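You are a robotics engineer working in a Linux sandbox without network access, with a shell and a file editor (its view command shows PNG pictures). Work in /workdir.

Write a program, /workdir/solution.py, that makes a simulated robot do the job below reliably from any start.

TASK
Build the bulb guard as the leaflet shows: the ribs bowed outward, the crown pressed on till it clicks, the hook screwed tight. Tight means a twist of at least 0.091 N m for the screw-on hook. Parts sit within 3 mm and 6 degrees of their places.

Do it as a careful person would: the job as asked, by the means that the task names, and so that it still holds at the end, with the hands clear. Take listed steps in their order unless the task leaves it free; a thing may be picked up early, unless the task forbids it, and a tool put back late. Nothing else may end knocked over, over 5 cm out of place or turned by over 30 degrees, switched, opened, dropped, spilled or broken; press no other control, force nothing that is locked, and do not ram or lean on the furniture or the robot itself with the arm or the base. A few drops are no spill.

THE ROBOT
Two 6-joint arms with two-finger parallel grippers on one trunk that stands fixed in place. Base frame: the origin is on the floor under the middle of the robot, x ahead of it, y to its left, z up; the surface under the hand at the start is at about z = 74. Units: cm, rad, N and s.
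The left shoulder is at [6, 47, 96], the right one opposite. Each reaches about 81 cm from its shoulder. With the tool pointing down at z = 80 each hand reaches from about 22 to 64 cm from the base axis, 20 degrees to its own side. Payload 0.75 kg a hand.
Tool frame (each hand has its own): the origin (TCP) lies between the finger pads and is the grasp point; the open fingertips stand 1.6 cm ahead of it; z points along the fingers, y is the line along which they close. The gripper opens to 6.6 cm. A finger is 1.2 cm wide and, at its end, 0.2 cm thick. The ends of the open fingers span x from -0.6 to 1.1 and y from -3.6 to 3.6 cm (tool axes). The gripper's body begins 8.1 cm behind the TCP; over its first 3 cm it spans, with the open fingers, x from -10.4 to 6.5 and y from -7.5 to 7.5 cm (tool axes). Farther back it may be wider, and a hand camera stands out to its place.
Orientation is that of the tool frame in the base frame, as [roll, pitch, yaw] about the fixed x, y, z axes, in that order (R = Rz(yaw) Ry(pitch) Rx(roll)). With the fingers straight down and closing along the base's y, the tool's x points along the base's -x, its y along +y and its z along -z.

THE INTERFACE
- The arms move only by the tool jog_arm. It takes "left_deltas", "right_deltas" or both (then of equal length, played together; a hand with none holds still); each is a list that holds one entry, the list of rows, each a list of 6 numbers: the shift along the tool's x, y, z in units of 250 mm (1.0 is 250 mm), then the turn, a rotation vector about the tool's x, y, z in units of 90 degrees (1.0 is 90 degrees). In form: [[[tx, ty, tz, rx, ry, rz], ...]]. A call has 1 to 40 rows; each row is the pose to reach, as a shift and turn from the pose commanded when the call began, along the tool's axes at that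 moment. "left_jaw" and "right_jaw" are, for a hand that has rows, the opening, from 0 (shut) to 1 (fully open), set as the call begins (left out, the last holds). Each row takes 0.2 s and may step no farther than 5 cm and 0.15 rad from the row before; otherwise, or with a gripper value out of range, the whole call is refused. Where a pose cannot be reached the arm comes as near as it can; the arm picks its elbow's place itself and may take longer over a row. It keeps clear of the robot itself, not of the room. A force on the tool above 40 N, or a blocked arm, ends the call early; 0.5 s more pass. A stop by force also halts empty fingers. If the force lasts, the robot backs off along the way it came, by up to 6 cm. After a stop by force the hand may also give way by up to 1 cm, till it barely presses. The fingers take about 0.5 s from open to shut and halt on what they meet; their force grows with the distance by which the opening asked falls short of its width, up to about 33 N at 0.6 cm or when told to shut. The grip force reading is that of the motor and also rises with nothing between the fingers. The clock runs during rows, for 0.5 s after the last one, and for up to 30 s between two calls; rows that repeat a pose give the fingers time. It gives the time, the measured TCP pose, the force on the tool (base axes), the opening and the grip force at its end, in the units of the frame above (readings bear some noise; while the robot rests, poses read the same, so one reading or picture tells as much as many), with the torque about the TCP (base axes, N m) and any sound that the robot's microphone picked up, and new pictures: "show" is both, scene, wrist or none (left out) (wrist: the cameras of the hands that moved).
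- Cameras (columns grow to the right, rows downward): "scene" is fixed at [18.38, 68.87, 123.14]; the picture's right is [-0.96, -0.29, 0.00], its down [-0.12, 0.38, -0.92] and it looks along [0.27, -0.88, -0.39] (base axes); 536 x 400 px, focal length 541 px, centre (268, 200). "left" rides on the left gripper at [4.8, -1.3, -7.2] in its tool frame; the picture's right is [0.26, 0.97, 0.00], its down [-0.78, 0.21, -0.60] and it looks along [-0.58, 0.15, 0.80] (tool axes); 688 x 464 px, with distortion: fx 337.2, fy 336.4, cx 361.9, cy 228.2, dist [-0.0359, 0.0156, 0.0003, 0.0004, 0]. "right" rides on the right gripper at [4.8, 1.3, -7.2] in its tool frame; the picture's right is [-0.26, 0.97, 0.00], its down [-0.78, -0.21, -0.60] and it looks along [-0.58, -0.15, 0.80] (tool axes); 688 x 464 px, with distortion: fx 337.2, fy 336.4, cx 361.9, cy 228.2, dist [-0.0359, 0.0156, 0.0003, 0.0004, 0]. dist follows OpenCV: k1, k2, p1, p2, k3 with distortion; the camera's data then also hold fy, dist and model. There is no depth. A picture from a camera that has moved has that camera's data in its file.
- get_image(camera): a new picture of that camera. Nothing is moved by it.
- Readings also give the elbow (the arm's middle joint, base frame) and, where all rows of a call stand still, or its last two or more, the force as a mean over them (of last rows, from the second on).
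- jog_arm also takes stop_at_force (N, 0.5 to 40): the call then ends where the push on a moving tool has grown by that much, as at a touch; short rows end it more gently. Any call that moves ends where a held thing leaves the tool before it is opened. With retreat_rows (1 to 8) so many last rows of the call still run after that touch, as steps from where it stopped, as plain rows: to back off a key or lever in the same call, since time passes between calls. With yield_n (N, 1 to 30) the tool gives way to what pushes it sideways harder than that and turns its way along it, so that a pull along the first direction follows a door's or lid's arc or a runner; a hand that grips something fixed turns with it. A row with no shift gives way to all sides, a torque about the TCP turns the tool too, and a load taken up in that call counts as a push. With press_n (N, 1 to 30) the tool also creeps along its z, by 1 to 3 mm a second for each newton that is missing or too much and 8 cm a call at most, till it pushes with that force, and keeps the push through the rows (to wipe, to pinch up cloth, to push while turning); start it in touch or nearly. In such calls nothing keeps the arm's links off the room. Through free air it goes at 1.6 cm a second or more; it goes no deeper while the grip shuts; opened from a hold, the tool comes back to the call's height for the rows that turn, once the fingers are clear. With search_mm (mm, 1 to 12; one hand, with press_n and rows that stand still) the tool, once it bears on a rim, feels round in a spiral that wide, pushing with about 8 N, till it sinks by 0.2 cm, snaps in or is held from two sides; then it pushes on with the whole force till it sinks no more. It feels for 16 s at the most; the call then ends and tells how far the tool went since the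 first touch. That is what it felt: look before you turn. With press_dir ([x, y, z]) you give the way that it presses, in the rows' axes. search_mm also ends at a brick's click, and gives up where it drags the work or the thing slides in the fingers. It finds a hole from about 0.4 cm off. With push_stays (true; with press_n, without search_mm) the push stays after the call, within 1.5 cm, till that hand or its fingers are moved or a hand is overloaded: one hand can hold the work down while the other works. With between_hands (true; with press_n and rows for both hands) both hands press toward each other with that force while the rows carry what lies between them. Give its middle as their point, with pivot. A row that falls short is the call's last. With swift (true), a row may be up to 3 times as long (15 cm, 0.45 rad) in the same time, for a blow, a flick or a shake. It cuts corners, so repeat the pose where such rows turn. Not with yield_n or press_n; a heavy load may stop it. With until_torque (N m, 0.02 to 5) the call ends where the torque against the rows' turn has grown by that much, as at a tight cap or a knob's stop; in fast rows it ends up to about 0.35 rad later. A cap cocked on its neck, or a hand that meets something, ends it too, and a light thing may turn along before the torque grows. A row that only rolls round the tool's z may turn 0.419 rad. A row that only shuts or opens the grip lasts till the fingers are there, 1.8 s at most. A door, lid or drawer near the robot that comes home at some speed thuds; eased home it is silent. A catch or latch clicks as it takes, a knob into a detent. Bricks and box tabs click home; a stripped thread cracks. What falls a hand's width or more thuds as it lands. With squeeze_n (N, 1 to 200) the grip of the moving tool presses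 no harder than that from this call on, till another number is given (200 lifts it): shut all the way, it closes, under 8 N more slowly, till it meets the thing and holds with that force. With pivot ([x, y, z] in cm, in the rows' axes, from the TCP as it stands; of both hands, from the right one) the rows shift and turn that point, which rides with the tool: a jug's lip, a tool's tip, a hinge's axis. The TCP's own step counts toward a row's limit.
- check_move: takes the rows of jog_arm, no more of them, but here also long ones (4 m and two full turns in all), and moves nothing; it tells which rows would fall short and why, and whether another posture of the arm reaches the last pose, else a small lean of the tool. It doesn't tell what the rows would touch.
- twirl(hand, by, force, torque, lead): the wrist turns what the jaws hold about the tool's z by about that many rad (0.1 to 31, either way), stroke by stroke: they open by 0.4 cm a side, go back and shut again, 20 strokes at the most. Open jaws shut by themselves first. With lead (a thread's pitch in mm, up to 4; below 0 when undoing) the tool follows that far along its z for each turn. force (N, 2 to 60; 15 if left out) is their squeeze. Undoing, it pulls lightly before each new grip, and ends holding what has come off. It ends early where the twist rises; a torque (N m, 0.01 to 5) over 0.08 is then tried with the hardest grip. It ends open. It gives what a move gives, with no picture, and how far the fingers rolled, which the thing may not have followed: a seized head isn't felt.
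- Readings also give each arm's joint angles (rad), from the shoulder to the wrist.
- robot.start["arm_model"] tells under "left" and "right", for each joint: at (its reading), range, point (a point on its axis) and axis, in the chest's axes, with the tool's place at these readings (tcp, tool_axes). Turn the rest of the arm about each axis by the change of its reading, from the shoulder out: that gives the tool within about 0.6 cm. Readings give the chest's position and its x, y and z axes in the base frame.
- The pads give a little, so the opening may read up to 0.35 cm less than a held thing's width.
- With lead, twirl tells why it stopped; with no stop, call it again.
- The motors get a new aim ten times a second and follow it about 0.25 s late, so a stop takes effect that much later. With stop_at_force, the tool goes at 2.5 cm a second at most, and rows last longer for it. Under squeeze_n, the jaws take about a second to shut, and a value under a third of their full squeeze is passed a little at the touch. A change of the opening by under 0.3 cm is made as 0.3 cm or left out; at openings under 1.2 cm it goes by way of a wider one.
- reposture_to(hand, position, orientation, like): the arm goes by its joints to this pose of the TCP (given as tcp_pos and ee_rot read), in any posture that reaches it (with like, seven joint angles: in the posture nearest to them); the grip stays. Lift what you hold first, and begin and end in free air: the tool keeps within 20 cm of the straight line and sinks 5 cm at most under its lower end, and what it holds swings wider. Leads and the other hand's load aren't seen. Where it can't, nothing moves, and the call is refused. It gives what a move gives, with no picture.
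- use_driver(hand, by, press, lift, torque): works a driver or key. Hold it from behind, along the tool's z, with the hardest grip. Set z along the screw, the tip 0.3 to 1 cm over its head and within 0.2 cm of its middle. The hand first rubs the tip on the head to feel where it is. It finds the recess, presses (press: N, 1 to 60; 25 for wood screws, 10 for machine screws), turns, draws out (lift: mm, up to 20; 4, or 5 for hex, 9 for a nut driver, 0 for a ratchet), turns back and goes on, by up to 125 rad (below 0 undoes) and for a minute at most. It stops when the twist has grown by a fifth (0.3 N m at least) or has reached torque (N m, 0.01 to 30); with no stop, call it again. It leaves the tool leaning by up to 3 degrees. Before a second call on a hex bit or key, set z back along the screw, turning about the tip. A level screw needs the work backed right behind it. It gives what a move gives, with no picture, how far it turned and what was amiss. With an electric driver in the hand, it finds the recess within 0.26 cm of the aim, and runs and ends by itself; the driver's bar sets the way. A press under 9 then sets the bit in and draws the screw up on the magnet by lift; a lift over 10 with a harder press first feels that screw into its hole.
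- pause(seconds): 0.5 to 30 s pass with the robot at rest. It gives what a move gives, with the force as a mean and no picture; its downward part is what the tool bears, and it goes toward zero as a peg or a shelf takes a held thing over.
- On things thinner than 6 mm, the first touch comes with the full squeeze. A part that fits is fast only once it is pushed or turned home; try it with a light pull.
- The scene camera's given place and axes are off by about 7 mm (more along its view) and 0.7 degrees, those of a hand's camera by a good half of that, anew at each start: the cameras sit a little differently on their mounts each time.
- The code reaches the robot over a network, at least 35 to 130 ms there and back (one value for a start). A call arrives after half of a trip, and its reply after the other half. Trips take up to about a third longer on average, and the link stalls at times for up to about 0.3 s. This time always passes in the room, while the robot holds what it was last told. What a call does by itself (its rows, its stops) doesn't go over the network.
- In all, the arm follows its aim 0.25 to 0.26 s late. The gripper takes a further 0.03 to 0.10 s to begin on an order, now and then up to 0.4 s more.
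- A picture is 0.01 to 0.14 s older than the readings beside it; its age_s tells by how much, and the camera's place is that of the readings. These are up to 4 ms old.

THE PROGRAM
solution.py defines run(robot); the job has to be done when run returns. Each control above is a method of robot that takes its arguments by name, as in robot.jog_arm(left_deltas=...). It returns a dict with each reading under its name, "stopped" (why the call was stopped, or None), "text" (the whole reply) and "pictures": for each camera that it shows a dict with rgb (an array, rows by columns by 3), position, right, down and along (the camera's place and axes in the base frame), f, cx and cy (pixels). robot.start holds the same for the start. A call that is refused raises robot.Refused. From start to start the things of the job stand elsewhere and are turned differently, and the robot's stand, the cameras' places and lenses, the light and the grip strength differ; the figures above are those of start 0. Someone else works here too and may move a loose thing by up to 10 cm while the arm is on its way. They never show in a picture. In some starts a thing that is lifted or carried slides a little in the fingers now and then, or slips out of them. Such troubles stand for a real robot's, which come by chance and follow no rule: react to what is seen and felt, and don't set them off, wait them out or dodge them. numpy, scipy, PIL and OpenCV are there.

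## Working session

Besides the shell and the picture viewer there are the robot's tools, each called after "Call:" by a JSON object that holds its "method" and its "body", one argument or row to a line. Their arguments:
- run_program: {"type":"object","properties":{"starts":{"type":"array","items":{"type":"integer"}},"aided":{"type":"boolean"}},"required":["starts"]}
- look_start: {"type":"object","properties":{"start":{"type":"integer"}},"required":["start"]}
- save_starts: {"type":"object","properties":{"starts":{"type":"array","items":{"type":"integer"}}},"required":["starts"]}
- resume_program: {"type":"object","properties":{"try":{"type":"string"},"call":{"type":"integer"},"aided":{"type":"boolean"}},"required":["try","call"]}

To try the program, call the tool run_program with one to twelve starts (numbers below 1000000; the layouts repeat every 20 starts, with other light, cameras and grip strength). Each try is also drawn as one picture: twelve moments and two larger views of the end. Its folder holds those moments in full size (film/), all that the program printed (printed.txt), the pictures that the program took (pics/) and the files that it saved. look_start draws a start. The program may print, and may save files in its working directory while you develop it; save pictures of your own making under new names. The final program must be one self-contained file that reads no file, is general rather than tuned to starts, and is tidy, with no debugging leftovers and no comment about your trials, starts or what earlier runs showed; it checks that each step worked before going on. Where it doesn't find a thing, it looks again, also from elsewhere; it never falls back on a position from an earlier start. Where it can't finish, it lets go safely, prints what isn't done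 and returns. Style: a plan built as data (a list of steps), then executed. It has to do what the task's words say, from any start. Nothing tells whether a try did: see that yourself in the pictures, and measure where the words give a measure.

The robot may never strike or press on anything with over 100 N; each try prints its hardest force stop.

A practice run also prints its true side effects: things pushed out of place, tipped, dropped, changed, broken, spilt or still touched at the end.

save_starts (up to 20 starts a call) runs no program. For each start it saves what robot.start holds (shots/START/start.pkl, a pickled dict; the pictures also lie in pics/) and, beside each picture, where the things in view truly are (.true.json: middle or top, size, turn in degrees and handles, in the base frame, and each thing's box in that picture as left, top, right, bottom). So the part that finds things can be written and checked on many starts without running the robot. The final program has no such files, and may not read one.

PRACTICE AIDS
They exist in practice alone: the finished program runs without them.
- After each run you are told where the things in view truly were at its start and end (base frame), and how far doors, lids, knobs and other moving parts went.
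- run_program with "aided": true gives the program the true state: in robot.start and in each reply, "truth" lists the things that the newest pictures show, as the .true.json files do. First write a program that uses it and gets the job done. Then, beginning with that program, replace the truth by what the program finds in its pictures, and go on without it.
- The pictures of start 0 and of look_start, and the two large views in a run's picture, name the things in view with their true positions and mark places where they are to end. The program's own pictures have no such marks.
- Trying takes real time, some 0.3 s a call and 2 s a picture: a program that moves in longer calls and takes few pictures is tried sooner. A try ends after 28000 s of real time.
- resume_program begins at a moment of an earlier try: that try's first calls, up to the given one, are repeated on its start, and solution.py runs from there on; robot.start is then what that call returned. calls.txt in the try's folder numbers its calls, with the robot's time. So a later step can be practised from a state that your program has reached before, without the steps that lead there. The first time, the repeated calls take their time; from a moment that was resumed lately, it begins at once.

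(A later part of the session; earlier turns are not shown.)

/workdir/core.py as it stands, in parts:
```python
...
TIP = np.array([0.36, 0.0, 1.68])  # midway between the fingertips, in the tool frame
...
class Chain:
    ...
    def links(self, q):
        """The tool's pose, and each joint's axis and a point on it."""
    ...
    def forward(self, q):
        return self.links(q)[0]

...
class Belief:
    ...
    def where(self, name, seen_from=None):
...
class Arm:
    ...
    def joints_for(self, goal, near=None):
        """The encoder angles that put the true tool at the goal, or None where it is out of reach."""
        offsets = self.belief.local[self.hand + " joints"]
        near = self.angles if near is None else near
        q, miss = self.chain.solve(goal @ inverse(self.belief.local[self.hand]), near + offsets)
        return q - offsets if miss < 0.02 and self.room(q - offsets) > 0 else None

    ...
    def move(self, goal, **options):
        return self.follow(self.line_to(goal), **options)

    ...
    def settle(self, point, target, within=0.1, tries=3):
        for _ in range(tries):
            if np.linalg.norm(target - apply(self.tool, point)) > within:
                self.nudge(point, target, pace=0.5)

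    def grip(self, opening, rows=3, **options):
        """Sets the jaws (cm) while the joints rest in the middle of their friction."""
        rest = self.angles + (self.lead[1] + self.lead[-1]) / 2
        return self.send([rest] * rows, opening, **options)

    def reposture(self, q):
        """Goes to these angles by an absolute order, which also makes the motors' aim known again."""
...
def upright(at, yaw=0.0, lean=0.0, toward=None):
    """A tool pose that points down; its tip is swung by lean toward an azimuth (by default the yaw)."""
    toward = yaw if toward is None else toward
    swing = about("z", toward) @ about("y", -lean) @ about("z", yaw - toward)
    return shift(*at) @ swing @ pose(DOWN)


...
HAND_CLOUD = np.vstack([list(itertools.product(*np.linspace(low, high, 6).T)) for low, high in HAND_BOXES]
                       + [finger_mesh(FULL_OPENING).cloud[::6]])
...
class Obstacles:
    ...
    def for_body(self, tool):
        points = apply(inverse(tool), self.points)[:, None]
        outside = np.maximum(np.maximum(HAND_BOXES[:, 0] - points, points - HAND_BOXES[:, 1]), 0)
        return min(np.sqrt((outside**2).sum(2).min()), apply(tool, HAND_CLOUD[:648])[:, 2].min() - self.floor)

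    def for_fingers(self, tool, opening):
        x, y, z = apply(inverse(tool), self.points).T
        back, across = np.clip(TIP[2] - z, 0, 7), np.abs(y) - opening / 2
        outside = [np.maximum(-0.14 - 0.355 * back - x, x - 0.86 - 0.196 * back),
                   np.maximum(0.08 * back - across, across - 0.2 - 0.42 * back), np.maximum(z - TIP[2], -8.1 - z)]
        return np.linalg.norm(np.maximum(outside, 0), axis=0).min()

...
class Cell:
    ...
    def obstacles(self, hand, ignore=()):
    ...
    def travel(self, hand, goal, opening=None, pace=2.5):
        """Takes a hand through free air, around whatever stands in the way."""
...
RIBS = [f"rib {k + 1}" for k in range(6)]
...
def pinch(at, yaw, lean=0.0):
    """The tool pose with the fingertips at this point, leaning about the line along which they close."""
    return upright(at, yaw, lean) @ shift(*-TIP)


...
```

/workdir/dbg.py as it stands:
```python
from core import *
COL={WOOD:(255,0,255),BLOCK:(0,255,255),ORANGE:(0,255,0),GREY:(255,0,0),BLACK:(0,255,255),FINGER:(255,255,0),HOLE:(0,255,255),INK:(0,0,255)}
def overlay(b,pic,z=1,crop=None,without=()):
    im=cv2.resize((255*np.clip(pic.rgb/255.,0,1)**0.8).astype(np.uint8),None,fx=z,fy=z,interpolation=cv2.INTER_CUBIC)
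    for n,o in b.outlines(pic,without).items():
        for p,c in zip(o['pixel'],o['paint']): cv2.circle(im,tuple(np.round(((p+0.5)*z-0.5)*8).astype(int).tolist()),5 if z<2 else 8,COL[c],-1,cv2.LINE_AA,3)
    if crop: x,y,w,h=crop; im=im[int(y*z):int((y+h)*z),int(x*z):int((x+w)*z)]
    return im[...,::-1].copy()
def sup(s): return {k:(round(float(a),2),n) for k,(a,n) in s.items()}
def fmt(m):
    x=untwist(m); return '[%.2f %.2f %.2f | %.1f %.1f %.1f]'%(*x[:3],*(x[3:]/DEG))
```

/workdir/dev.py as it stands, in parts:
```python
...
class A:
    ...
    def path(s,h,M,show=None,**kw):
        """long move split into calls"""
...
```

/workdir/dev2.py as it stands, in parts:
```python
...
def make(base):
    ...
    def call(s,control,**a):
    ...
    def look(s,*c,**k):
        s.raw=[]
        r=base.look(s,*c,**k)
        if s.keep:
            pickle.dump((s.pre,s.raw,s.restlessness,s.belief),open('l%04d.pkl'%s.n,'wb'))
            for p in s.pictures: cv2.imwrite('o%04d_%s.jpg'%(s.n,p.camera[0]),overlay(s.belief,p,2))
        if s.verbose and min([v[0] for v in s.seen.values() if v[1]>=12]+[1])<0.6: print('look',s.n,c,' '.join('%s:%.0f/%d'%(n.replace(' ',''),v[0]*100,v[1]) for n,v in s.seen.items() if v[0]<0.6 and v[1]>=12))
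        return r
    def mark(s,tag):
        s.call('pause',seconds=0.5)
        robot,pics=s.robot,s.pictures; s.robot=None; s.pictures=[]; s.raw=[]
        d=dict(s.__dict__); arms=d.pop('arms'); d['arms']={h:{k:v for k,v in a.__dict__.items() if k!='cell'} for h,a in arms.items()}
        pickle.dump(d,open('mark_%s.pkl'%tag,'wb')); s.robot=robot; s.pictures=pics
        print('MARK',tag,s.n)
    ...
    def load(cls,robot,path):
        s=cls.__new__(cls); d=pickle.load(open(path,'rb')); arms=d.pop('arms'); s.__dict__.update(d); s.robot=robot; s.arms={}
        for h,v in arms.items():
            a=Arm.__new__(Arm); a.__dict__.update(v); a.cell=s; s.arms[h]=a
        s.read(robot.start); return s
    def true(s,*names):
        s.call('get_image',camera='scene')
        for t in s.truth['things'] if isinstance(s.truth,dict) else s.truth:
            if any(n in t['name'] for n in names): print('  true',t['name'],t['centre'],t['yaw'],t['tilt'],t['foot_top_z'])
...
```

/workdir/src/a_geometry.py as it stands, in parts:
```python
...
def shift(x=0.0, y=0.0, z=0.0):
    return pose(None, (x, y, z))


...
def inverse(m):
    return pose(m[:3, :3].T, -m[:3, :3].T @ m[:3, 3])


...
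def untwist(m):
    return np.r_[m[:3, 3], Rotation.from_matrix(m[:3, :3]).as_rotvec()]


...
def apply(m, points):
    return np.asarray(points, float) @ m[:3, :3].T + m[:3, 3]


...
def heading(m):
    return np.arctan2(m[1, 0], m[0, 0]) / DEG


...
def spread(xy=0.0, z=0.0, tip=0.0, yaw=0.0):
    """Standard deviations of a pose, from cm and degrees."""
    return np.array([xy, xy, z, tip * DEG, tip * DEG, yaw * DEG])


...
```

```bash
cd /workdir && cat src/e_cell.py
```

```text
# ---------------------------------------------------------------- the robot in its cell


FOUND = 0.6
NUDGED = spread(0.6, yaw=6)
SLIDING = np.array([0.2, 0.02, 0.3, 0.5 * DEG, 5 * DEG, 1 * DEG])
TURNS = {"collar": (0, 20, 40), "hook": range(0, 180, 30)}
LEAFLET = np.array(list(itertools.product([0], np.arange(-36, 37, 2.0), np.arange(0, 29, 2.0))))
LEAFLET[:, 0] = 18.5 + 0.4 * LEAFLET[:, 2]
HAND_BOXES = np.array([[[-4.0, -7.5, -16], [4.0, 7.5, -8.1]], [[-10.4, -3.5, -16], [6.5, 3.5, -8.1]],
                       [[3.0, -3.3, -10], [6.8, 3.3, -6.5]], [[-4.0, -4.0, -24], [4.0, 4.0, -16]]])
HAND_CLOUD = np.vstack([list(itertools.product(*np.linspace(low, high, 6).T)) for low, high in HAND_BOXES]
                       + [finger_mesh(FULL_OPENING).cloud[::6]])
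DETOURS = [((0, 0, 0), ())] + sorted(
    (((out * np.cos(a), out * np.sin(a), up), stations) for up in (0, 3, 7, 12, 18) for out in (0, 4, 8, 14)
     for a in np.arange(8 if out else 1) * np.pi / 4 for stations in ((0.5,), (0, 1), (0,), (1,))
     if up or out), key=lambda detour: np.linalg.norm(np.multiply(detour[0], (1.5, 1.5, 1))))


def agreement(seen):
    """How well the things other than the fingers were found, on the whole."""
    shares = np.array([(share, np.sqrt(count)) for name, (share, count) in seen.items() if name not in HANDS])
    return np.average(shares[:, 0], weights=shares[:, 1]) if len(shares) else 0.0


class Obstacles:
    def __init__(self, points, floor, load):
        self.points, self.floor, self.load = points, floor, load
        self.tree = cKDTree(points)

    def for_body(self, tool):
        points = apply(inverse(tool), self.points)[:, None]
        outside = np.maximum(np.maximum(HAND_BOXES[:, 0] - points, points - HAND_BOXES[:, 1]), 0)
        return min(np.sqrt((outside**2).sum(2).min()), apply(tool, HAND_CLOUD[:648])[:, 2].min() - self.floor)

    def for_fingers(self, tool, opening):
        x, y, z = apply(inverse(tool), self.points).T
        back, across = np.clip(TIP[2] - z, 0, 7), np.abs(y) - opening / 2
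        outside = [np.maximum(-0.14 - 0.355 * back - x, x - 0.86 - 0.196 * back),
                   np.maximum(0.08 * back - across, across - 0.2 - 0.42 * back), np.maximum(z - TIP[2], -8.1 - z)]
        return np.linalg.norm(np.maximum(outside, 0), axis=0).min()

    def clearance(self, tool, opening):
        load = apply(tool, np.vstack([self.load, TIP]))
        return min(self.for_body(tool), self.for_fingers(tool, opening), self.tree.query(load)[0].min(),
                   load[:, 2].min() - self.floor)


class Cell:
    def __init__(self, robot):
        self.robot, start = robot, robot.start
        self.belief = Belief({hand: Chain(start["arm_model"][hand], start["chest position"]) for hand in HANDS})
        self.read(start)
        self.arms = {hand: Arm(self, hand) for hand in HANDS}
        self.mounts, self.restlessness, self.pictures, self.seen = {}, {}, [], {}
        for hand in HANDS:
            camera = Picture(start["pictures"][hand], hand + " camera")
            self.mounts[hand] = inverse(self.belief.where(hand)) @ camera.read
            self.belief.put(hand + " camera", hand, self.mounts[hand], spread(0.3, 0.4, 0.4, 0.4))

    def read(self, reply):
        self.reply = reply
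        for hand, chain in self.belief.chains.items():
            tool = pose(Rotation.from_euler("xyz", reply[hand + "_ee_rot"]).as_matrix(), reply[hand + "_tcp_pos"])
            self.belief.moved(hand, chain.solve(tool, np.array(reply[hand + "_joint angles"])[JOINTS])[0])
            self.belief.opening[hand] = reply[hand + "_grip_width"]

    def call(self, control, **arguments):
        reply = getattr(self.robot, control)(**arguments)
        if "left_tcp_pos" in reply:
            self.read(reply)
        return reply

    def picture(self, camera):
        picture = Picture(self.call("get_image", camera=camera)["pictures"][camera], camera + " camera")
        if camera in HANDS:
            tool = picture.read @ inverse(self.mounts[camera])
            self.belief.moved(camera, self.belief.chains[camera].solve(tool, self.belief.angles[camera])[0])
        return picture

    def look(self, *cameras):
        """Updates the belief from new pictures; returns for each thing in view whether it is as believed."""
        self.pictures = [self.picture(camera) for camera in cameras]
        belief = self.belief
        for name in belief.things():
            belief.loosen(name, self.restlessness.get(name, spread()))
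        before = belief.snapshot()
        seen = belief.fit(self.pictures)
        if agreement(seen) < 0.8:
            plain = belief.snapshot()
            belief.restore(before)
            standing = [name for name in belief.things() if belief.rides_on(name, "board")]
            again = belief.fit(self.pictures, rough=[(standing, 40)])
            if agreement(again) > agreement(seen):
                seen = again
            else:
                belief.restore(plain)
        astray = [name for name, (share, count) in seen.items() if share < FOUND and count >= 12]
        if astray:
            belief.restore(before)
            seen.update(belief.fit(self.pictures, without=astray))
            for name in astray:
                if belief.parent[name] not in astray and name not in ("board", "holders", *HANDS):
                    seen.update(self.trace(name))
        self.seen = seen
        return {name: share >= FOUND for name, (share, count) in seen.items() if count >= 12}

    def trace(self, name):
        """Looks for a part near where it was believed: nudged where it stands, or turned in the fingers."""
        belief = self.belief
        before = belief.snapshot()
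        family = [n for n in belief.things() if belief.rides_on(n, name)]
        for scale, span in ((0.4, 10), (1, 24), (2, 50)):
            belief.loosen(name, scale * (SLIDING if belief.parent[name] in HANDS else NUDGED))
            seen = belief.fit(self.pictures, rough=[(family, span)])
            if seen.get(name, (0, 0))[0] > FOUND + 0.1:
                return {n: seen[n] for n in family if n in seen}
            belief.restore(before)
        return {}

    def spot(self, name):
        """Searches the newest picture for a part that stands anywhere on the board."""
        belief, picture = self.belief, self.pictures[0]
        belief.put(name, "board", np.eye(4), spread())
        belief.missing.add(name)
        before = belief.snapshot()
        grid = [np.arange(-half, half, 0.4) for half in BOARD_HALF]
        for score, place in belief.scan(picture, name, [np.eye(4)], *grid):
            best = (0.8, None)
            for yaw in TURNS.get(name, [0]) if score > 0.5 else []:
                belief.put(name, "board", place @ about("z", yaw), spread(0.5, yaw=15 * (name in TURNS)))
                share, count = belief.fit([picture], rough=[([name], 10)]).get(name, (0, 0))
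                if share > best[0] and count >= 0.6 * belief.unhidden(picture, name):
                    best = (share, belief.snapshot())
                belief.restore(before)
            if best[1]:
                belief.restore(best[1])
                return True
        return False

    def obstacles(self, hand, ignore=()):
        belief = self.belief
        names = [name for name in belief.things() if name != "board" and name not in ignore]
        held = [name for name in names if belief.rides_on(name, hand)]
        points = [apply(belief.where(name), MESHES[kind(name)].cloud) for name in names if name not in held]
        points.append(apply(belief.where("board"), LEAFLET))
        points += [apply(belief.where(other), HAND_CLOUD) for other in HANDS if other != hand]
        load = [apply(belief.where(name, hand), MESHES[kind(name)].cloud[::2]) for name in held]
        return Obstacles(np.vstack(points), belief.where("board")[2, 3], np.vstack(load + [np.zeros((0, 3))]))

    def travel(self, hand, goal, opening=None, pace=2.5):
        """Takes a hand through free air, around whatever stands in the way."""
        arm, room = self.arms[hand], self.obstacles(hand)
        start, end = arm.angles, arm.joints_for(goal)
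        if end is None:
            raise Trouble(f"the {hand} arm cannot reach {np.round(goal[:3, 3])}")
        width = max(arm.opening, opening or 0)
        enough = min(2.5, *[0.85 * room.clearance(arm.tool_at(q), width) for q in (start, end)])
        best = (-np.inf, None)
        for offset, stations in DETOURS:
            guesses = [start + t * (end - start) for t in stations]
            way = [start] + [arm.joints_for(shift(*offset) @ arm.tool_at(q), q) for q in guesses] + [end]
            if any(q is None for q in way):
                continue
            least = np.inf
            for q in np.vstack([np.linspace(a, b, int(np.abs(b - a) @ [40, 40, 30, 15, 20, 5]) + 2)[1:]
                                for a, b in zip(way, way[1:])]):
                least = min(least, room.clearance(arm.tool_at(q), width))
                if least <= best[0]:
                    break
            else:
                best = (least, way[1:])
            if best[0] >= enough:
                break
        if best[0] < min(0.6, enough):
            raise Trouble(f"the {hand} hand has no free way to {np.round(goal[:3, 3])}")
        return arm.follow(best[1], pace=pace, opening=opening)
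```

```bash
cd /workdir && cat src/f_job.py dev2.py solution.py
```

```text
# ---------------------------------------------------------------- handling parts

SIDE = {"left": 1, "right": -1}
LOOSE = ("collar", "crown", "hoop", "bush", "hook")
RIBS = [f"rib {k + 1}" for k in range(6)]
IN_HAND = np.array([0.01, 0.003, 0.02, 0.05 * DEG, 0.05 * DEG, 0.1 * DEG])
FREE = np.inf
RIB_SEAT = 0.25


def pinch(at, yaw, lean=0.0):
    """The tool pose with the fingertips at this point, leaning about the line along which they close."""
    return upright(at, yaw, lean) @ shift(*-TIP)


class Worker(Cell):
    def rest(self, hand):
        self.travel(hand, upright((24, 30 * SIDE[hand], self.belief.where("board")[2, 3] + 26), -25 * SIDE[hand]))

    def survey(self):
        """Finds the jig board, and with it how each arm's readings differ from the truth."""
        belief = self.belief
        for hand, arm in self.arms.items():
            arm.reposture(arm.joints_for(upright((30, 24 * SIDE[hand], 109))))
        for hand, arm in self.arms.items():
            arm.follow([arm.joints_for(upright((37, 22 * SIDE[hand], 107), 0, -20))], pace=3, opening=FULL_OPENING)
            picture = self.picture(hand)
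            belief.fit([picture], without=belief.things(), rough=[([hand], 30)])
            if hand == "left":
                belief.put("board", None, np.eye(4), spread())
                stances = [shift(z=76) @ about("z", yaw) for yaw in range(-15, 16, 3)]
                place = belief.scan(picture, "board", stances, np.arange(30, 62.0), np.arange(-25, 26.0))[0][1]
                belief.put("board", None, place, spread(4, 1, 0, 5))
                belief.put("holders", "board", np.eye(4), spread())
                for name, (x, y) in zip(RIBS, HOLDERS):
                    belief.put(name, "board", shift(x, y) @ about("y", 3.2), spread(0.03, 0.02, 1, 1))
            if agreement(belief.fit([picture], rough=[(belief.things(), 50)])) < 0.7:
                raise Trouble("the jig board was not found")
        for hand, y in (("left", 12), ("right", -12), ("left", 22), ("right", -22), ("left", 2), ("right", -2)):
            self.view(hand, apply(belief.where("board"), (0, y, 0)), 34)
            self.look(hand)
            for name in LOOSE:
                if name not in belief.things():
                    self.spot(name)
            self.rest(hand)
            if hand == "right" and all(name in belief.things() for name in LOOSE):
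                return
        raise Trouble("parts are missing")

    def view(self, hand, target, distance, steeps=(80, 65, 50), sides=(0, 30, -30, 60, -60)):
        """Brings a hand's camera to where it sees this point ahead of its fingertips."""
        arm, room = self.arms[hand], self.obstacles(hand)
        aim = self.mounts[hand] @ about("x", 17)
        outward = np.arctan2(*(target - arm.chain.points[0])[1::-1]) / DEG
        for steep, side in itertools.product(steeps, sides):
            camera = shift(*target) @ about("z", outward + side - 90) @ about("x", -90 - steep) @ shift(z=-distance)
            goal = camera @ about("z", 180) @ inverse(aim)
            if arm.joints_for(goal) is not None and room.clearance(goal, arm.opening) > 3:
                return self.travel(hand, goal)
        raise Trouble(f"the {hand} camera cannot see {np.round(target)}")

    def best_grip(self, hand, name, grips, goals, opening):
        """Of these grips (tool poses), the one that suits both the part where it is and one of its goals."""
        arm, room, here = self.arms[hand], self.obstacles(hand, [name]), self.belief.where(name)

        def worth(tool):
            q = arm.joints_for(shift(z=2.5) @ tool)
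            if q is None:
                return -np.inf
            body = min(room.for_body(shift(z=z) @ tool) for z in (0, 3))
            fingers = room.for_fingers(tool, opening)
            if body < 0.8 or fingers < 0.15:
                return -np.inf
            return min(body, 4) + 3 * min(fingers, 1) + min(arm.room(q), 2.5) - 0.3 * abs(q[5])

        ranked = sorted(((worth(tool) - cost, k) for k, (tool, cost) in enumerate(grips)), reverse=True)
        best = (-np.inf, None, None)
        for at_start, k in ranked:
            if at_start + 9.5 <= best[0] or np.isinf(at_start):
                break
            for goal in goals:
                total = at_start + worth(goal @ inverse(here) @ grips[k][0])
                if total > best[0]:
                    best = (total, inverse(here) @ grips[k][0], goal)
        if best[1] is None:
            raise Trouble(f"the {hand} hand has no grip on the {name}")
        return best[1:]

    def pick(self, hand, name, grip, width, opening, hover=5.0):
        """Takes a part with the tool at this pose in the part's frame."""
        arm, belief = self.arms[hand], self.belief
        for height in (hover, 2.4, 0.0):
            goal = shift(z=height) @ belief.where(name) @ grip
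            if height == hover:
                while arm.joints_for(goal) is None and goal[2, 3] > (belief.where(name) @ grip)[2, 3] + 2.5:
                    goal = shift(z=-1) @ goal
                self.travel(hand, goal, opening)
            else:
                arm.move(goal, pace=1.0)
                arm.settle(TIP, apply(goal, TIP), 0.15)
            if not self.look(hand).get(name, height == 0):
                raise Trouble(f"the {name} is not where it was")
        arm.settle(TIP, apply(belief.where(name) @ grip, TIP), 0.15)
        arm.grip(0.0, rows=5)
        if abs(arm.opening - width + 0.12) > 0.3:
            raise Trouble(f"the {hand} hand did not get the {name} (opening {arm.opening} cm)")
        belief.attach(name, hand, np.array([0.1, 0.2, 0.05, 2 * DEG, 1 * DEG, 2 * DEG]))
        self.restlessness[name] = IN_HAND

    def bring(self, hand, name, place, heights):
        """Brings a held part to these heights over its place, looking at each of them."""
        arm, belief = self.arms[hand], self.belief
        for height in heights:
            goal = shift(z=height) @ place() @ belief.where(hand, name)
            if height == heights[0]:
                self.travel(hand, goal)
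            else:
                arm.move(goal, pace=1.0)
                arm.settle(belief.where(name, hand)[:3, 3], place()[:3, 3] + [0, 0, height])
            self.look(hand)

    def slot(self, azimuth):
        """The place of the rib whose slot faces this way, in the collar's frame."""
        turn = 60 * round((azimuth - heading(self.belief.where("collar"))) / 60)
        return about("z", turn) @ shift(SLOT_RADIUS, 0, RIB_SEAT)

    def sink(self, hand, name, place, depth, attempts):
        """Touches a held part down lightly around its opening till it slides in by this depth."""
        arm, belief = self.arms[hand], self.belief

        def height():
            return (inverse(place()) @ belief.where(name))[2, 3]

        for attempt in attempts:
            foot, reached = belief.where(name, hand)[:3, 3], depth
            x, y = 0.03 * np.sqrt(attempt) * np.array([np.cos(2.4 * attempt), np.sin(2.4 * attempt)])
            arm.move(place() @ shift(x, y, depth + 0.4) @ belief.where(hand, name), pace=0.5, free=False)
            arm.settle(foot, apply(place(), (x, y, depth + 0.3)))
            while reached > -0.1:
                arm.nudge(foot, apply(place(), (x, y, max(reached - 0.35, -0.2))), pace=0.2, free=False)
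                if height() > reached - 0.15:
                    break
                reached = height()
            print(np.round(untwist(inverse(place()) @ belief.where(name))[:3], 2), end=" ")
            self.look(hand)
            if height() < 0.25:
                return True
        return False

    def set_rib(self, hand, name, azimuth):
        arm, belief, slot = self.arms[hand], self.belief, self.slot(azimuth)

        def place():
            return belief.where("collar") @ slot

        over_wood = belief.where("board") @ shift(2.2, 0, 3.0) @ shift(*belief.where(name, "board")[:3, 3])
        self.pick(hand, name, pinch((0.75, 0, 11.2), 0), 1.0, 3.0)
        arm.move(belief.where(name) @ shift(z=2.6) @ belief.where(hand, name), pace=0.7)
        for attempts in np.split(np.arange(24), 4):
            self.travel(hand, over_wood @ belief.where(hand, name))
            belief.loosen(name, SLIDING / 3)
            self.look(hand)
            self.bring(hand, name, place, (3.4, 2.1))
            self.restlessness["collar"] = spread(0.05, yaw=0.5)
            if self.sink(hand, name, place, COLLAR_TOP - RIB_SEAT, attempts):
                break
            arm.move(shift(z=2.5) @ arm.tool, pace=0.7)
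        else:
            raise Trouble(f"{name} did not go into its slot")
        arm.grip(1.9)
        self.restlessness[name] = spread(tip=0.4)
        belief.put(name, "collar", slot @ about("y", 2.7), spread(0.03, 0.03, 1.5, 1.5))
        arm.move(shift(z=4.5) @ arm.tool, pace=1.0)
        self.look(hand)
        self.restlessness.pop("collar")

    def set_hoop(self, hand):
        arm, belief = self.arms[hand], self.belief
        gap = heading(belief.where("collar") @ self.slot(90)) + 30
        turn = wrapped(gap - heading(belief.where("board")), 60)
        centre = belief.where("hoop")[:3, 3]
        grips = [(shift(*centre) @ about("z", gap - turn + 60 * k) @ pinch((5.74, 0, 0.7), yaw), abs(k))
                 for k in (0, 1, -1, 2, -2) for yaw in (90, -90)]
        level = belief.where("hoop", "board")[:3, :3]
        goals = [belief.where("collar") @ shift(z=15) @ about("z", 60 * k) @ pose(level) for k in range(6)]
        grip, goal = self.best_grip(hand, "hoop", grips, goals, 2.4)
        place = inverse(belief.where("collar")) @ goal @ shift(z=-15)
        self.pick(hand, "hoop", grip, 0.38, 2.4)
        arm.move(shift(z=3) @ arm.tool, pace=1.0)
        self.look(hand)
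        self.bring(hand, "hoop", lambda: belief.where("collar") @ place, (15.8, 12.0, 10.3, 9.0))
import sys,pickle,os,json
from dbg import *
import core
np.set_printoptions(precision=2,suppress=True,linewidth=200)
def make(base):
  class Dev(base):
    n=0; keep=True; verbose=True
    def call(s,control,**a):
        s.n+=1
        r=base.call(s,control,**a)
        if control=='get_image': s.raw=getattr(s,'raw',[])[-1:]+[(a['camera'],r['pictures'][a['camera']])]
        if r.get('truth'): s.truth=r['truth']
        extra={k:v for k,v in r.items() if not k.startswith(('left_','right_','chest')) and k not in('stopped','text','time','pictures','taken','truth') and 'joints allow' not in k}
        extra={k:v for k,v in extra.items() if not k.startswith('stopped')}
        if extra or r['stopped']: print('   call',s.n,control,str(r['stopped']).replace('; the commanded pose is now the measured one','; c=m')[:200],str(extra)[:300])
        return r
    def picture(s,c):
        p=base.picture(s,c); s.pre=pickle.dumps(s.belief); return p
    def look(s,*c,**k):
        s.raw=[]
        r=base.look(s,*c,**k)
        if s.keep:
            pickle.dump((s.pre,s.raw,s.restlessness,s.belief),open('l%04d.pkl'%s.n,'wb'))
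            for p in s.pictures: cv2.imwrite('o%04d_%s.jpg'%(s.n,p.camera[0]),overlay(s.belief,p,2))
        if s.verbose and min([v[0] for v in s.seen.values() if v[1]>=12]+[1])<0.6: print('look',s.n,c,' '.join('%s:%.0f/%d'%(n.replace(' ',''),v[0]*100,v[1]) for n,v in s.seen.items() if v[0]<0.6 and v[1]>=12))
        return r
    def mark(s,tag):
        s.call('pause',seconds=0.5)
        robot,pics=s.robot,s.pictures; s.robot=None; s.pictures=[]; s.raw=[]
        d=dict(s.__dict__); arms=d.pop('arms'); d['arms']={h:{k:v for k,v in a.__dict__.items() if k!='cell'} for h,a in arms.items()}
        pickle.dump(d,open('mark_%s.pkl'%tag,'wb')); s.robot=robot; s.pictures=pics
        print('MARK',tag,s.n)
    @classmethod
    def load(cls,robot,path):
        s=cls.__new__(cls); d=pickle.load(open(path,'rb')); arms=d.pop('arms'); s.__dict__.update(d); s.robot=robot; s.arms={}
        for h,v in arms.items():
            a=Arm.__new__(Arm); a.__dict__.update(v); a.cell=s; s.arms[h]=a
        s.read(robot.start); return s
    def true(s,*names):
        s.call('get_image',camera='scene')
        for t in s.truth['things'] if isinstance(s.truth,dict) else s.truth:
            if any(n in t['name'] for n in names): print('  true',t['name'],t['centre'],t['yaw'],t['tilt'],t['foot_top_z'])
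  return Dev

def replay(path,base=None):
    """a worker that stands just before a logged look"""
    pre,raw,rest,post=pickle.load(open(path,'rb'))
    base=base or Worker
    w=base.__new__(base); w.belief=pickle.loads(pre); w.restlessness=rest; w.post=post; w.cams=[c for c,_ in raw]
    pics={c:Picture(p,c+' camera') for c,p in raw}; w.picture=lambda c:pics[c]; w.pictures=list(pics.values())
    return w
import sys; sys.path.insert(0,'/workdir')
from dev2 import *
def run(robot):
    w=make(Worker).load(robot,'/workdir/runs/026_start2/mark_turned.pkl'); b=w.belief
    h='right';a=w.arms[h]; l=w.arms['left']; n='hook'; w.verbose=False
    z=lambda: b.where(h,'crown')[2,3]
    def roll(by,steps,**k): return w.call('jog_arm',right_deltas=[[[0,0,0,0,0,i*by/steps/1.5708] for i in range(1,steps+1)]+k.pop('more',[])],**k)
    w.restlessness['collar']=spread(.1,yaw=3)
    b.missing.add('hook')
    for i in range(12):
        w.call('jog_arm',right_deltas=[[[0]*6]*2],right_jaw=.65)
        roll(-np.pi,9); r=w.call('jog_arm',right_deltas=[[[0]*6]*3],right_jaw=0); o=a.opening
        s=''
        for k in range(3):
            r=roll(np.pi/3,5,press_n=6); s+=' %.2f/%.2f'%(z(),r['right_wrist_torque'][2])
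        w.look('left'); print(i,o,s,np.round(a.angles,3),fmt(b.where('collar','board')))
        if i==3: w.mark('mid')
```

View /workdir/start0/pics/000_scene.png

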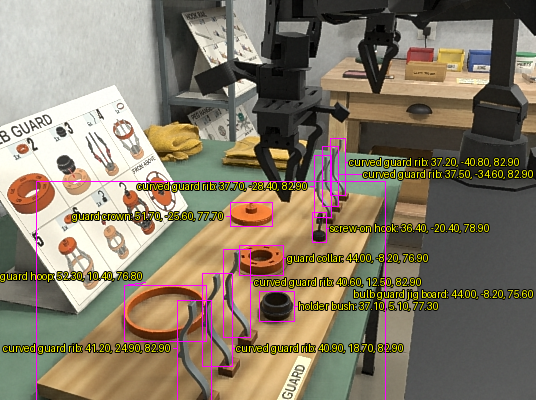

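```bash
cd /workdir && cat dbg.py zoom.py mont.py; ls runs; ls runs/026_start2 | head -50; tail -15 runs/026_start2/calls.txt | cut -c1-220
```

```text
from core import *
COL={WOOD:(255,0,255),BLOCK:(0,255,255),ORANGE:(0,255,0),GREY:(255,0,0),BLACK:(0,255,255),FINGER:(255,255,0),HOLE:(0,255,255),INK:(0,0,255)}
def overlay(b,pic,z=1,crop=None,without=()):
    im=cv2.resize((255*np.clip(pic.rgb/255.,0,1)**0.8).astype(np.uint8),None,fx=z,fy=z,interpolation=cv2.INTER_CUBIC)
    for n,o in b.outlines(pic,without).items():
        for p,c in zip(o['pixel'],o['paint']): cv2.circle(im,tuple(np.round(((p+0.5)*z-0.5)*8).astype(int).tolist()),5 if z<2 else 8,COL[c],-1,cv2.LINE_AA,3)
    if crop: x,y,w,h=crop; im=im[int(y*z):int((y+h)*z),int(x*z):int((x+w)*z)]
    return im[...,::-1].copy()
def sup(s): return {k:(round(float(a),2),n) for k,(a,n) in s.items()}
def fmt(m):
    x=untwist(m); return '[%.2f %.2f %.2f | %.1f %.1f %.1f]'%(*x[:3],*(x[3:]/DEG))
import sys
from dev2 import *
from mont import mont
# zoom.py name zoom half files...
name,z,half=sys.argv[1],float(sys.argv[2]),int(sys.argv[3]);out=[]
for f in sys.argv[4:]:
    w=replay(f);b=w.post;p=w.pictures[-1]
    x,y=p.pixels(b.where(name,p.camera)[:3,3]).astype(int); cr=(int(np.clip(x-half,0,688-2*half)),int(np.clip(y-half*.7,0,464-2*half)),2*half,2*half)
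    out.append(overlay(b,p,z,cr))
mont(out,'my/a.png',max(1,int(1700//(2*half*z))),1)
import sys,cv2,numpy as np
def mont(files,out,cols=2,scale=1.0):
    ims=[cv2.imread(f) if isinstance(f,str) else f for f in files]
    H=max(i.shape[0] for i in ims);W=max(i.shape[1] for i in ims)
    o=[]
    for f,i in zip(files,ims):
        i=cv2.copyMakeBorder(i,0,H-i.shape[0],0,W-i.shape[1],cv2.BORDER_CONSTANT)
        if scale!=1: i=cv2.resize(i,None,fx=scale,fy=scale,interpolation=cv2.INTER_AREA if scale<1 else cv2.INTER_CUBIC)
        if isinstance(f,str): cv2.putText(i,f.split('/')[-1],(5,15),0,0.5,(0,255,255),1)
        o.append(i)
    while len(o)%cols: o.append(o[0]*0)
    cv2.imwrite(out,np.vstack([np.hstack(o[i:i+cols]) for i in range(0,len(o),cols)]))
if __name__=='__main__':
    mont(sys.argv[4:],sys.argv[1],int(sys.argv[2]),float(sys.argv[3]))
002_start0
003_start0
004_start0
005_start18
006_start0
006_start18
007_start10
007_start15
007_start17
007_start5
008_start5
009_start5
010_start2
011_start2
012_start2
013_start2
014_start2
015_start2
016_start2
017_start2
018_start2
019_start2
020_start2
021_start2
022_start2
023_start2
024_start2
025_start2
026_start2
027_start2
calls.txt
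film
film.png
l0411.pkl
l0413.pkl
l0416.pkl
l0418.pkl
l0421.pkl
l0424.pkl
l0425.pkl
l0431.pkl
l0434.pkl
l0437.pkl
l0439.pkl
l0445.pkl
mark_stud.pkl
mark_turned.pkl
o0411_l.jpg
o0411_r.jpg
o0413_r.jpg
o0416_r.jpg
o0418_r.jpg
o0421_r.jpg
o0424_r.jpg
o0425_l.jpg
o0431_l.jpg
o0431_r.jpg
o0434_l.jpg
o0434_r.jpg
o0437_l.jpg
o0439_l.jpg
o0445_l.jpg
pics
printed.txt
solution.py
432 803.8 s jog_arm
433 803.8 s get_image
434 803.9 s get_image
435 806.1 s pause
436 807.8 s jog_arm
437 807.9 s get_image
438 812.7 s jog_arm
439 812.8 s get_image
440 817.4 s jog_arm
441 819.1 s jog_arm
442 820.6 s jog_arm
443 822.2 s jog_arm
444 823.9 s jog_arm
445 823.9 s get_image
446 833.0 s pause
```

```bash
cd /workdir && cat > solution.py <<'E'
import sys; sys.path.insert(0,'/workdir')
from dev2 import *
def run(robot):
    w=make(Worker).load(robot,'/workdir/runs/026_start2/mark_turned.pkl'); b=w.belief
    h='right';a=w.arms[h]; l=w.arms['left']; n='hook'; w.verbose=True
    z=lambda: b.where(h,'crown')[2,3]
    w.true('hook','crown','collar')
    for r in RIBS: print(r,fmt(b.where(r,'collar')),heading(b.where(r)))
    best=None
    room=w.obstacles('left',RIBS)
    for r in RIBS:
        for lean in (-45,-55,-65):
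            g=pinch((1.5,0,9.6),0,lean); t=b.where(r)@g; q=l.joints_for(t); q2=l.joints_for(t@shift(z=-5))
            if q is None or q2 is None: continue
            s=min(l.room(q),l.room(q2),3)+min(room.for_body(t),4)
            print(r,lean,q,l.room(q),room.for_body(t),room.for_fingers(t,3))
            if best is None or s>best[0]: best=(s,r,g)
    _,r,g=best
    w.travel('left',b.where(r)@g@shift(z=-5),3.0); w.look('left')
    l.move(b.where(r)@g@shift(z=-2),pace=1); w.look('left')
    l.move(b.where(r)@g,pace=1); w.look('left'); l.settle(TIP,apply(b.where(r)@g,TIP),0.15)
    l.grip(0,rows=5); print('left opening',l.opening)
    w.restlessness['collar']=spread(.1,.05,.5,yaw=1)
    w.look('left'); w.mark('held'); w.true('hook','crown','collar')
    b.missing.add('hook')
    for i in range(4):
        r=w.call('twirl',hand='right',by=9.4,force=15,torque=0.13,lead=1.4); print(r['text'][:400].replace('\n',' | '))
        print(z(),a.opening,a.angles,r['right_wrist_torque']); w.look('left','right'); w.true('hook','crown','collar')
        if r['stopped']: break
E
```

```text
(no output)
```

Call:
{"method": "resume_program", "body": {
  "try": "026_start2",
  "call": 446,
  "aided": true
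}}

```text
start 2: the program crashed; ended at 862 s after 11 calls; force stops 0; side effects: guard hook is still touched; picture: runs/028_start2/film.png
truly, at the start (base frame, cm): guard collar middle [43.1, -0.6, 76.9], turned -92.0 degrees; holder bush middle [36.0, 12.6, 77.3], turned -92.0 degrees; curved guard rib middle [39.4, 20.0, 82.9], turned -2.0 degrees; curved guard rib middle [39.6, 26.2, 82.9], turned -2.0 degrees; curved guard rib middle [39.8, 32.4, 82.9], turned -2.0 degrees; curved guard rib middle [37.2, -21.0, 82.9], turned -2.0 degrees; curved guard rib middle [37.0, -27.2, 82.9], turned -2.0 degrees; curved guard rib middle [36.9, -33.4, 82.9], turned -2.0 degrees; guard hoop middle [51.1, 18.1, 76.8], turned -92.0 degrees; guard crown middle [51.1, -17.9, 77.7], turned -92.0 degrees; screw-on hook middle [35.7, -13.0, 78.9], turned -92.0 degrees; bulb guard jig board middle [43.1, -0.6, 75.6], turned -92.0 degrees; bulb guard leaflet middle [73.3, 5.2, 87.3], turned -93.0 degrees
truly, at the end (base frame, cm): guard collar middle [31.2, 1.8, 76.9], turned -105.0 degrees; holder bush middle [31.2, 1.8, 77.7], turned 15.0 degrees; curved guard rib middle [35.4, 3.0, 83.2], turned 16.0 degrees; curved guard rib middle [32.2, 5.7, 83.3], turned 75.0 degrees; curved guard rib middle [28.1, 4.9, 83.2], turned 136.0 degrees; curved guard rib middle [34.3, -1.2, 83.2], turned -44.0 degrees; curved guard rib middle [30.1, -2.3, 83.2], turned -103.0 degrees; curved guard rib middle [27.0, 0.8, 83.2], turned -166.0 degrees; guard hoop middle [31.2, 2.0, 83.8], turned -136.0 degrees; guard crown middle [31.2, 1.8, 90.8], turned -104.0 degrees; screw-on hook middle [31.2, 1.8, 95.0], turned -83.0 degrees; bulb guard jig board middle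 [43.1, -0.6, 75.6], turned -92.0 degrees; bulb guard leaflet middle [73.3, 5.2, 87.3], turned -93.0 degrees
.1 0.6 175.8] -163.5725721887279
rib 2 -45 [0.72 0.42 1.86 1.05 0.81 1.35] 6.619057993912123 1.1773138099060034 1.1109562126299202
rib 2 -55 [0.66 0.45 1.93 1.35 0.88 1.03] 7.092568558598389 3.020534699238806 1.3467731177561744
rib 2 -65 [0.62 0.51 1.97 1.58 1.   0.78] 6.475528246740156 3.5726637730467536 1.2154770850140906
rib 3 -45 [ 1.23  0.27  2.15 -1.59  0.39 -1.19] 2.384199297699286 1.8162589134360845 1.1668893861391165
rib 3 -55 [ 1.27  0.31  2.24 -2.15  0.57 -0.6 ] 4.168002454006804 3.4539364030662085 1.1393457243507668
rib 3 -65 [ 1.3   0.39  2.3  -2.38  0.83 -0.33] 6.11617703239105 4.157693050800731 1.1086737288134831
rib 6 -45 [ 1.43  0.74  1.29 -0.8   1.41 -1.13] 4.2142268566782946 0.09883168237200568 1.2040154780049894
rib 6 -55 [ 1.48  0.81  1.27 -0.94  1.49 -1.04] 3.557137881856663 1.865686595822948 1.1877482844693015
rib 6 -65 [ 1.51  0.88  1.25 -1.08  1.58 -0.97] 2.788135673039038 3.6741268657854165 1.0913360710728994
   call 450 jog_arm None {'left hand out of reach, approached as far as the arm can': "row 2 (row 2: the arm would meet the robot's body; short by 0.7 cm and 0.0 rad)"}
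   call 452 jog_arm None {'left hand out of reach, approached as far as the arm can': "row 7 (row 7: the arm would meet the robot's body; short by 0.3 cm and 0.0 rad)"}
   call 454 jog_arm None {'left hand out of reach, approached as far as the arm can': "row 18 (row 18: the arm would meet the robot's body; short by 0.7 cm and 0.0 rad)"}
Traceback (most recent call last):
  File "solution.py", line 22, in run
    l.grip(0,rows=5); print('left opening',l.opening)
    ~~~~~~^^^^^^^^^^
  File "/workdir/core.py", line 773, in grip
    return self.send([rest] * rows, opening, **options)
           ~~~~~~~~~^^^^^^^^^^^^^^^^^^^^^^^^^^^^^^^^^^^
  File "/workdir/core.py", line 716, in send
    reply = self.cell.call("jog_arm", **options)
  File "/workdir/dev2.py", line 10, in call
    r=base.call(s,control,**a)
  File "/workdir/core.py", line 860, in call
    reply = getattr(self.robot, control)(**arguments)
Refused: row 1 steps farther than a row can; nothing moved
```

```bash
cd /workdir && head -30 runs/028_start2/printed.txt | cut -c1-200; ls runs/028_start2 runs/028_start2/film; tail -12 runs/028_start2/calls.txt
```

```text
  true guard collar [31.2, 1.8, 76.9] -105.0 0 [76.1, 77.7]
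  true guard crown [31.2, 1.8, 90.8] -104.0 0 [89.1, 92.4]
  true screw-on hook [31.2, 1.8, 95.0] -83.0 0 [92.2, 97.8]
rib 1 [3.76 -0.48 0.24 | 0.7 1.0 -3.5] 17.13872791610706
rib 2 [1.83 2.45 0.23 | 2.4 -1.6 57.4] 77.99395447388261
rib 3 [-1.22 2.74 0.23 | 0.1 0.5 116.3] 136.95691938111221
rib 4 [1.31 -2.75 0.23 | 0.2 0.3 -63.1] -42.456754355405565
rib 5 [-1.50 -2.60 0.22 | -1.1 -1.3 -119.8] -99.23871203246127
rib 6 [-2.61 0.32 0.23 | -0.1 0.6 175.8] -163.5725721887279
rib 2 -45 [0.72 0.42 1.86 1.05 0.81 1.35] 6.619057993912123 1.1773138099060034 1.1109562126299202
rib 2 -55 [0.66 0.45 1.93 1.35 0.88 1.03] 7.092568558598389 3.020534699238806 1.3467731177561744
rib 2 -65 [0.62 0.51 1.97 1.58 1.   0.78] 6.475528246740156 3.5726637730467536 1.2154770850140906
rib 3 -45 [ 1.23  0.27  2.15 -1.59  0.39 -1.19] 2.384199297699286 1.8162589134360845 1.1668893861391165
rib 3 -55 [ 1.27  0.31  2.24 -2.15  0.57 -0.6 ] 4.168002454006804 3.4539364030662085 1.1393457243507668
rib 3 -65 [ 1.3   0.39  2.3  -2.38  0.83 -0.33] 6.11617703239105 4.157693050800731 1.1086737288134831
rib 6 -45 [ 1.43  0.74  1.29 -0.8   1.41 -1.13] 4.2142268566782946 0.09883168237200568 1.2040154780049894
rib 6 -55 [ 1.48  0.81  1.27 -0.94  1.49 -1.04] 3.557137881856663 1.865686595822948 1.1877482844693015
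rib 6 -65 [ 1.51  0.88  1.25 -1.08  1.58 -0.97] 2.788135673039038 3.6741268657854165 1.0913360710728994
   call 450 jog_arm None {'left hand out of reach, approached as far as the arm can': "row 2 (row 2: the arm would meet the robot's body; short by 0.7 cm and 0.0 rad)"}
   call 452 jog_arm None {'left hand out of reach, approached as far as the arm can': "row 7 (row 7: the arm would meet the robot's body; short by 0.3 cm and 0.0 rad)"}
   call 454 jog_arm None {'left hand out of reach, approached as far as the arm can': "row 18 (row 18: the arm would meet the robot's body; short by 0.7 cm and 0.0 rad)"}
Traceback (most recent call last):
  File "solution.py", line 22, in run
    l.grip(0,rows=5); print('left opening',l.opening)
    ~~~~~~^^^^^^^^^^
  File "/workdir/core.py", line 773, in grip
runs/028_start2:
calls.txt
film
film.png
l0449.pkl
l0451.pkl
l0453.pkl
o0449_l.jpg
o0451_l.jpg
o0453_l.jpg
pics
printed.txt
solution.py

runs/028_start2/film:
00_824s.png
01_824s.png
02_824s.png
03_833s.png
04_833s.png
05_833s.png
06_833s.png
07_833s.png
08_833s.png
09_862s.png
10_862s.png
11_862s.png
445 823.9 s get_image
446 833.0 s pause
447 833.1 s get_image
448 843.3 s jog_arm
449 843.6 s get_image
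450 846.1 s jog_arm
451 846.2 s get_image
452 848.8 s jog_arm
453 848.9 s get_image
454 853.6 s jog_arm
455 858.0 s jog_arm
456 862.1 s jog_arm
```

View /workdir/runs/028_start2/film.png

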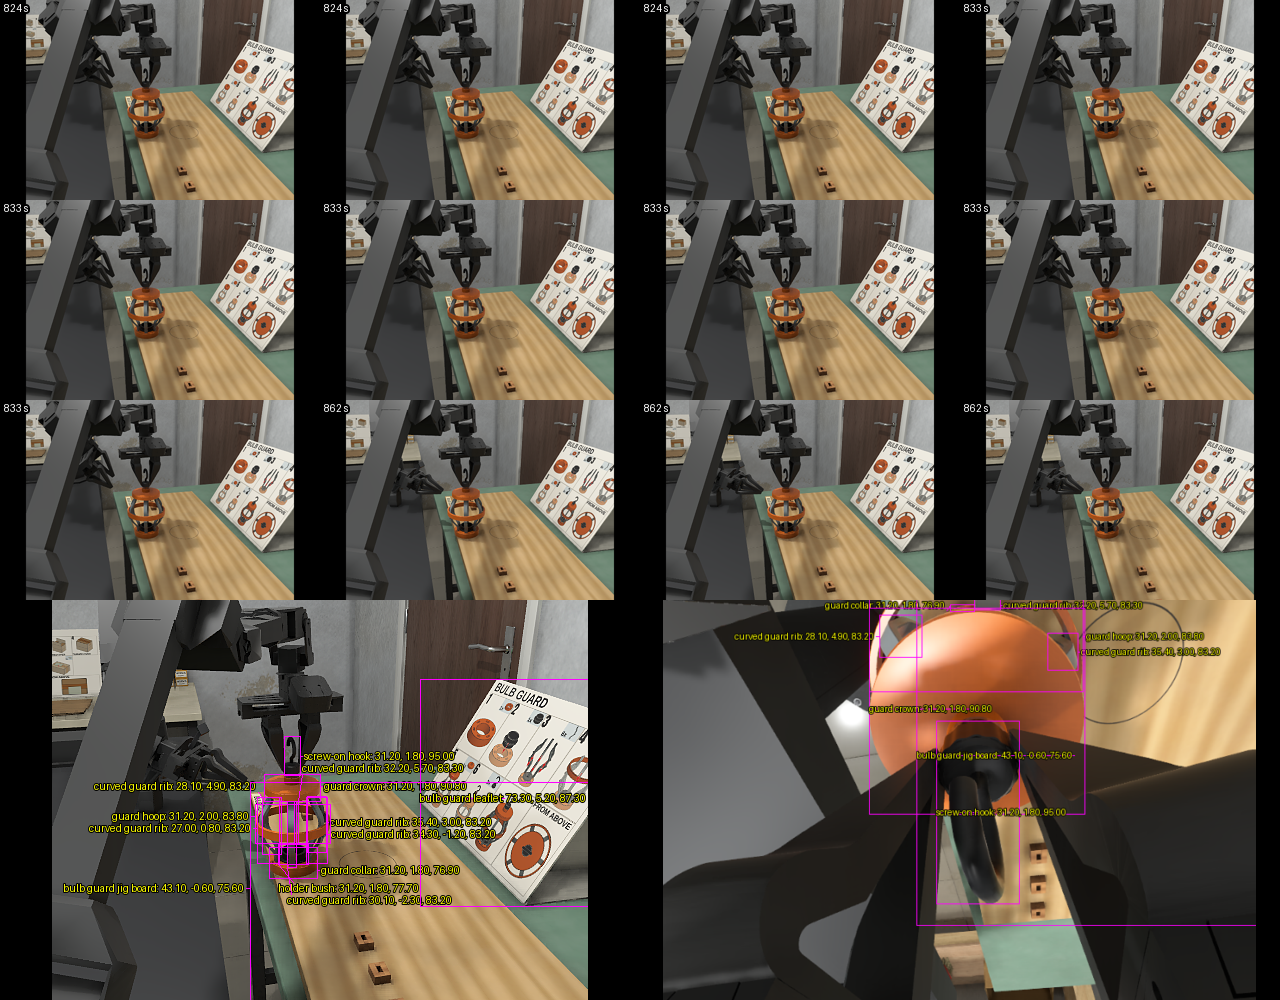

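```bash
cd /workdir && cat > solution.py <<'E'
import sys,re; sys.path.insert(0,'/workdir')
from dev2 import *
def run(robot):
    w=make(Worker)(robot); b=w.belief
    w.arms['right'].reposture(w.arms['right'].joints_for(upright((30,-45,109))))
    l=w.arms['left']; first=True
    for y in (20,8,-2):
      for z in (86,100):
        for yaw,lean,tw in ((0,0,0),(0,45,0),(0,65,-45),(180,65,-45),(90,45,-45),(180,30,0),(0,-20,0),(180,0,0)):
            o=inverse(l.chain.forward(l.aim)); ps=[upright((x,y,z),yaw-40*(yaw==180),lean,tw) for x in np.arange(36,8,-1.)]
            rows=[(untwist(o@p)/[25,25,25,*[np.pi/2]*3]).tolist() for p in ps]
            try: r=robot.check_move(left_deltas=[rows])
            except robot.Refused as e: print('ref',e); continue
            if first: print(r['text'][:900]); first=False
            m=re.findall(r"row (\d+): ([^;]*);",r['text'])
            body=[int(k) for k,t in m if 'body' in t]
            if body:
                p=ps[body[0]-1]; q=l.joints_for(p,l.joints_for(ps[0])) 
                print(y,z,yaw,lean,tw,'x',p[0,3],'wrist',None if q is None else l.chain.links(q)[2][4],'hand minx',apply(p,HAND_CLOUD)[:,0].min().round(1),m[0])
            else: print(y,z,yaw,lean,tw,'none',m[:1])
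E
```

```text
(no output)
```

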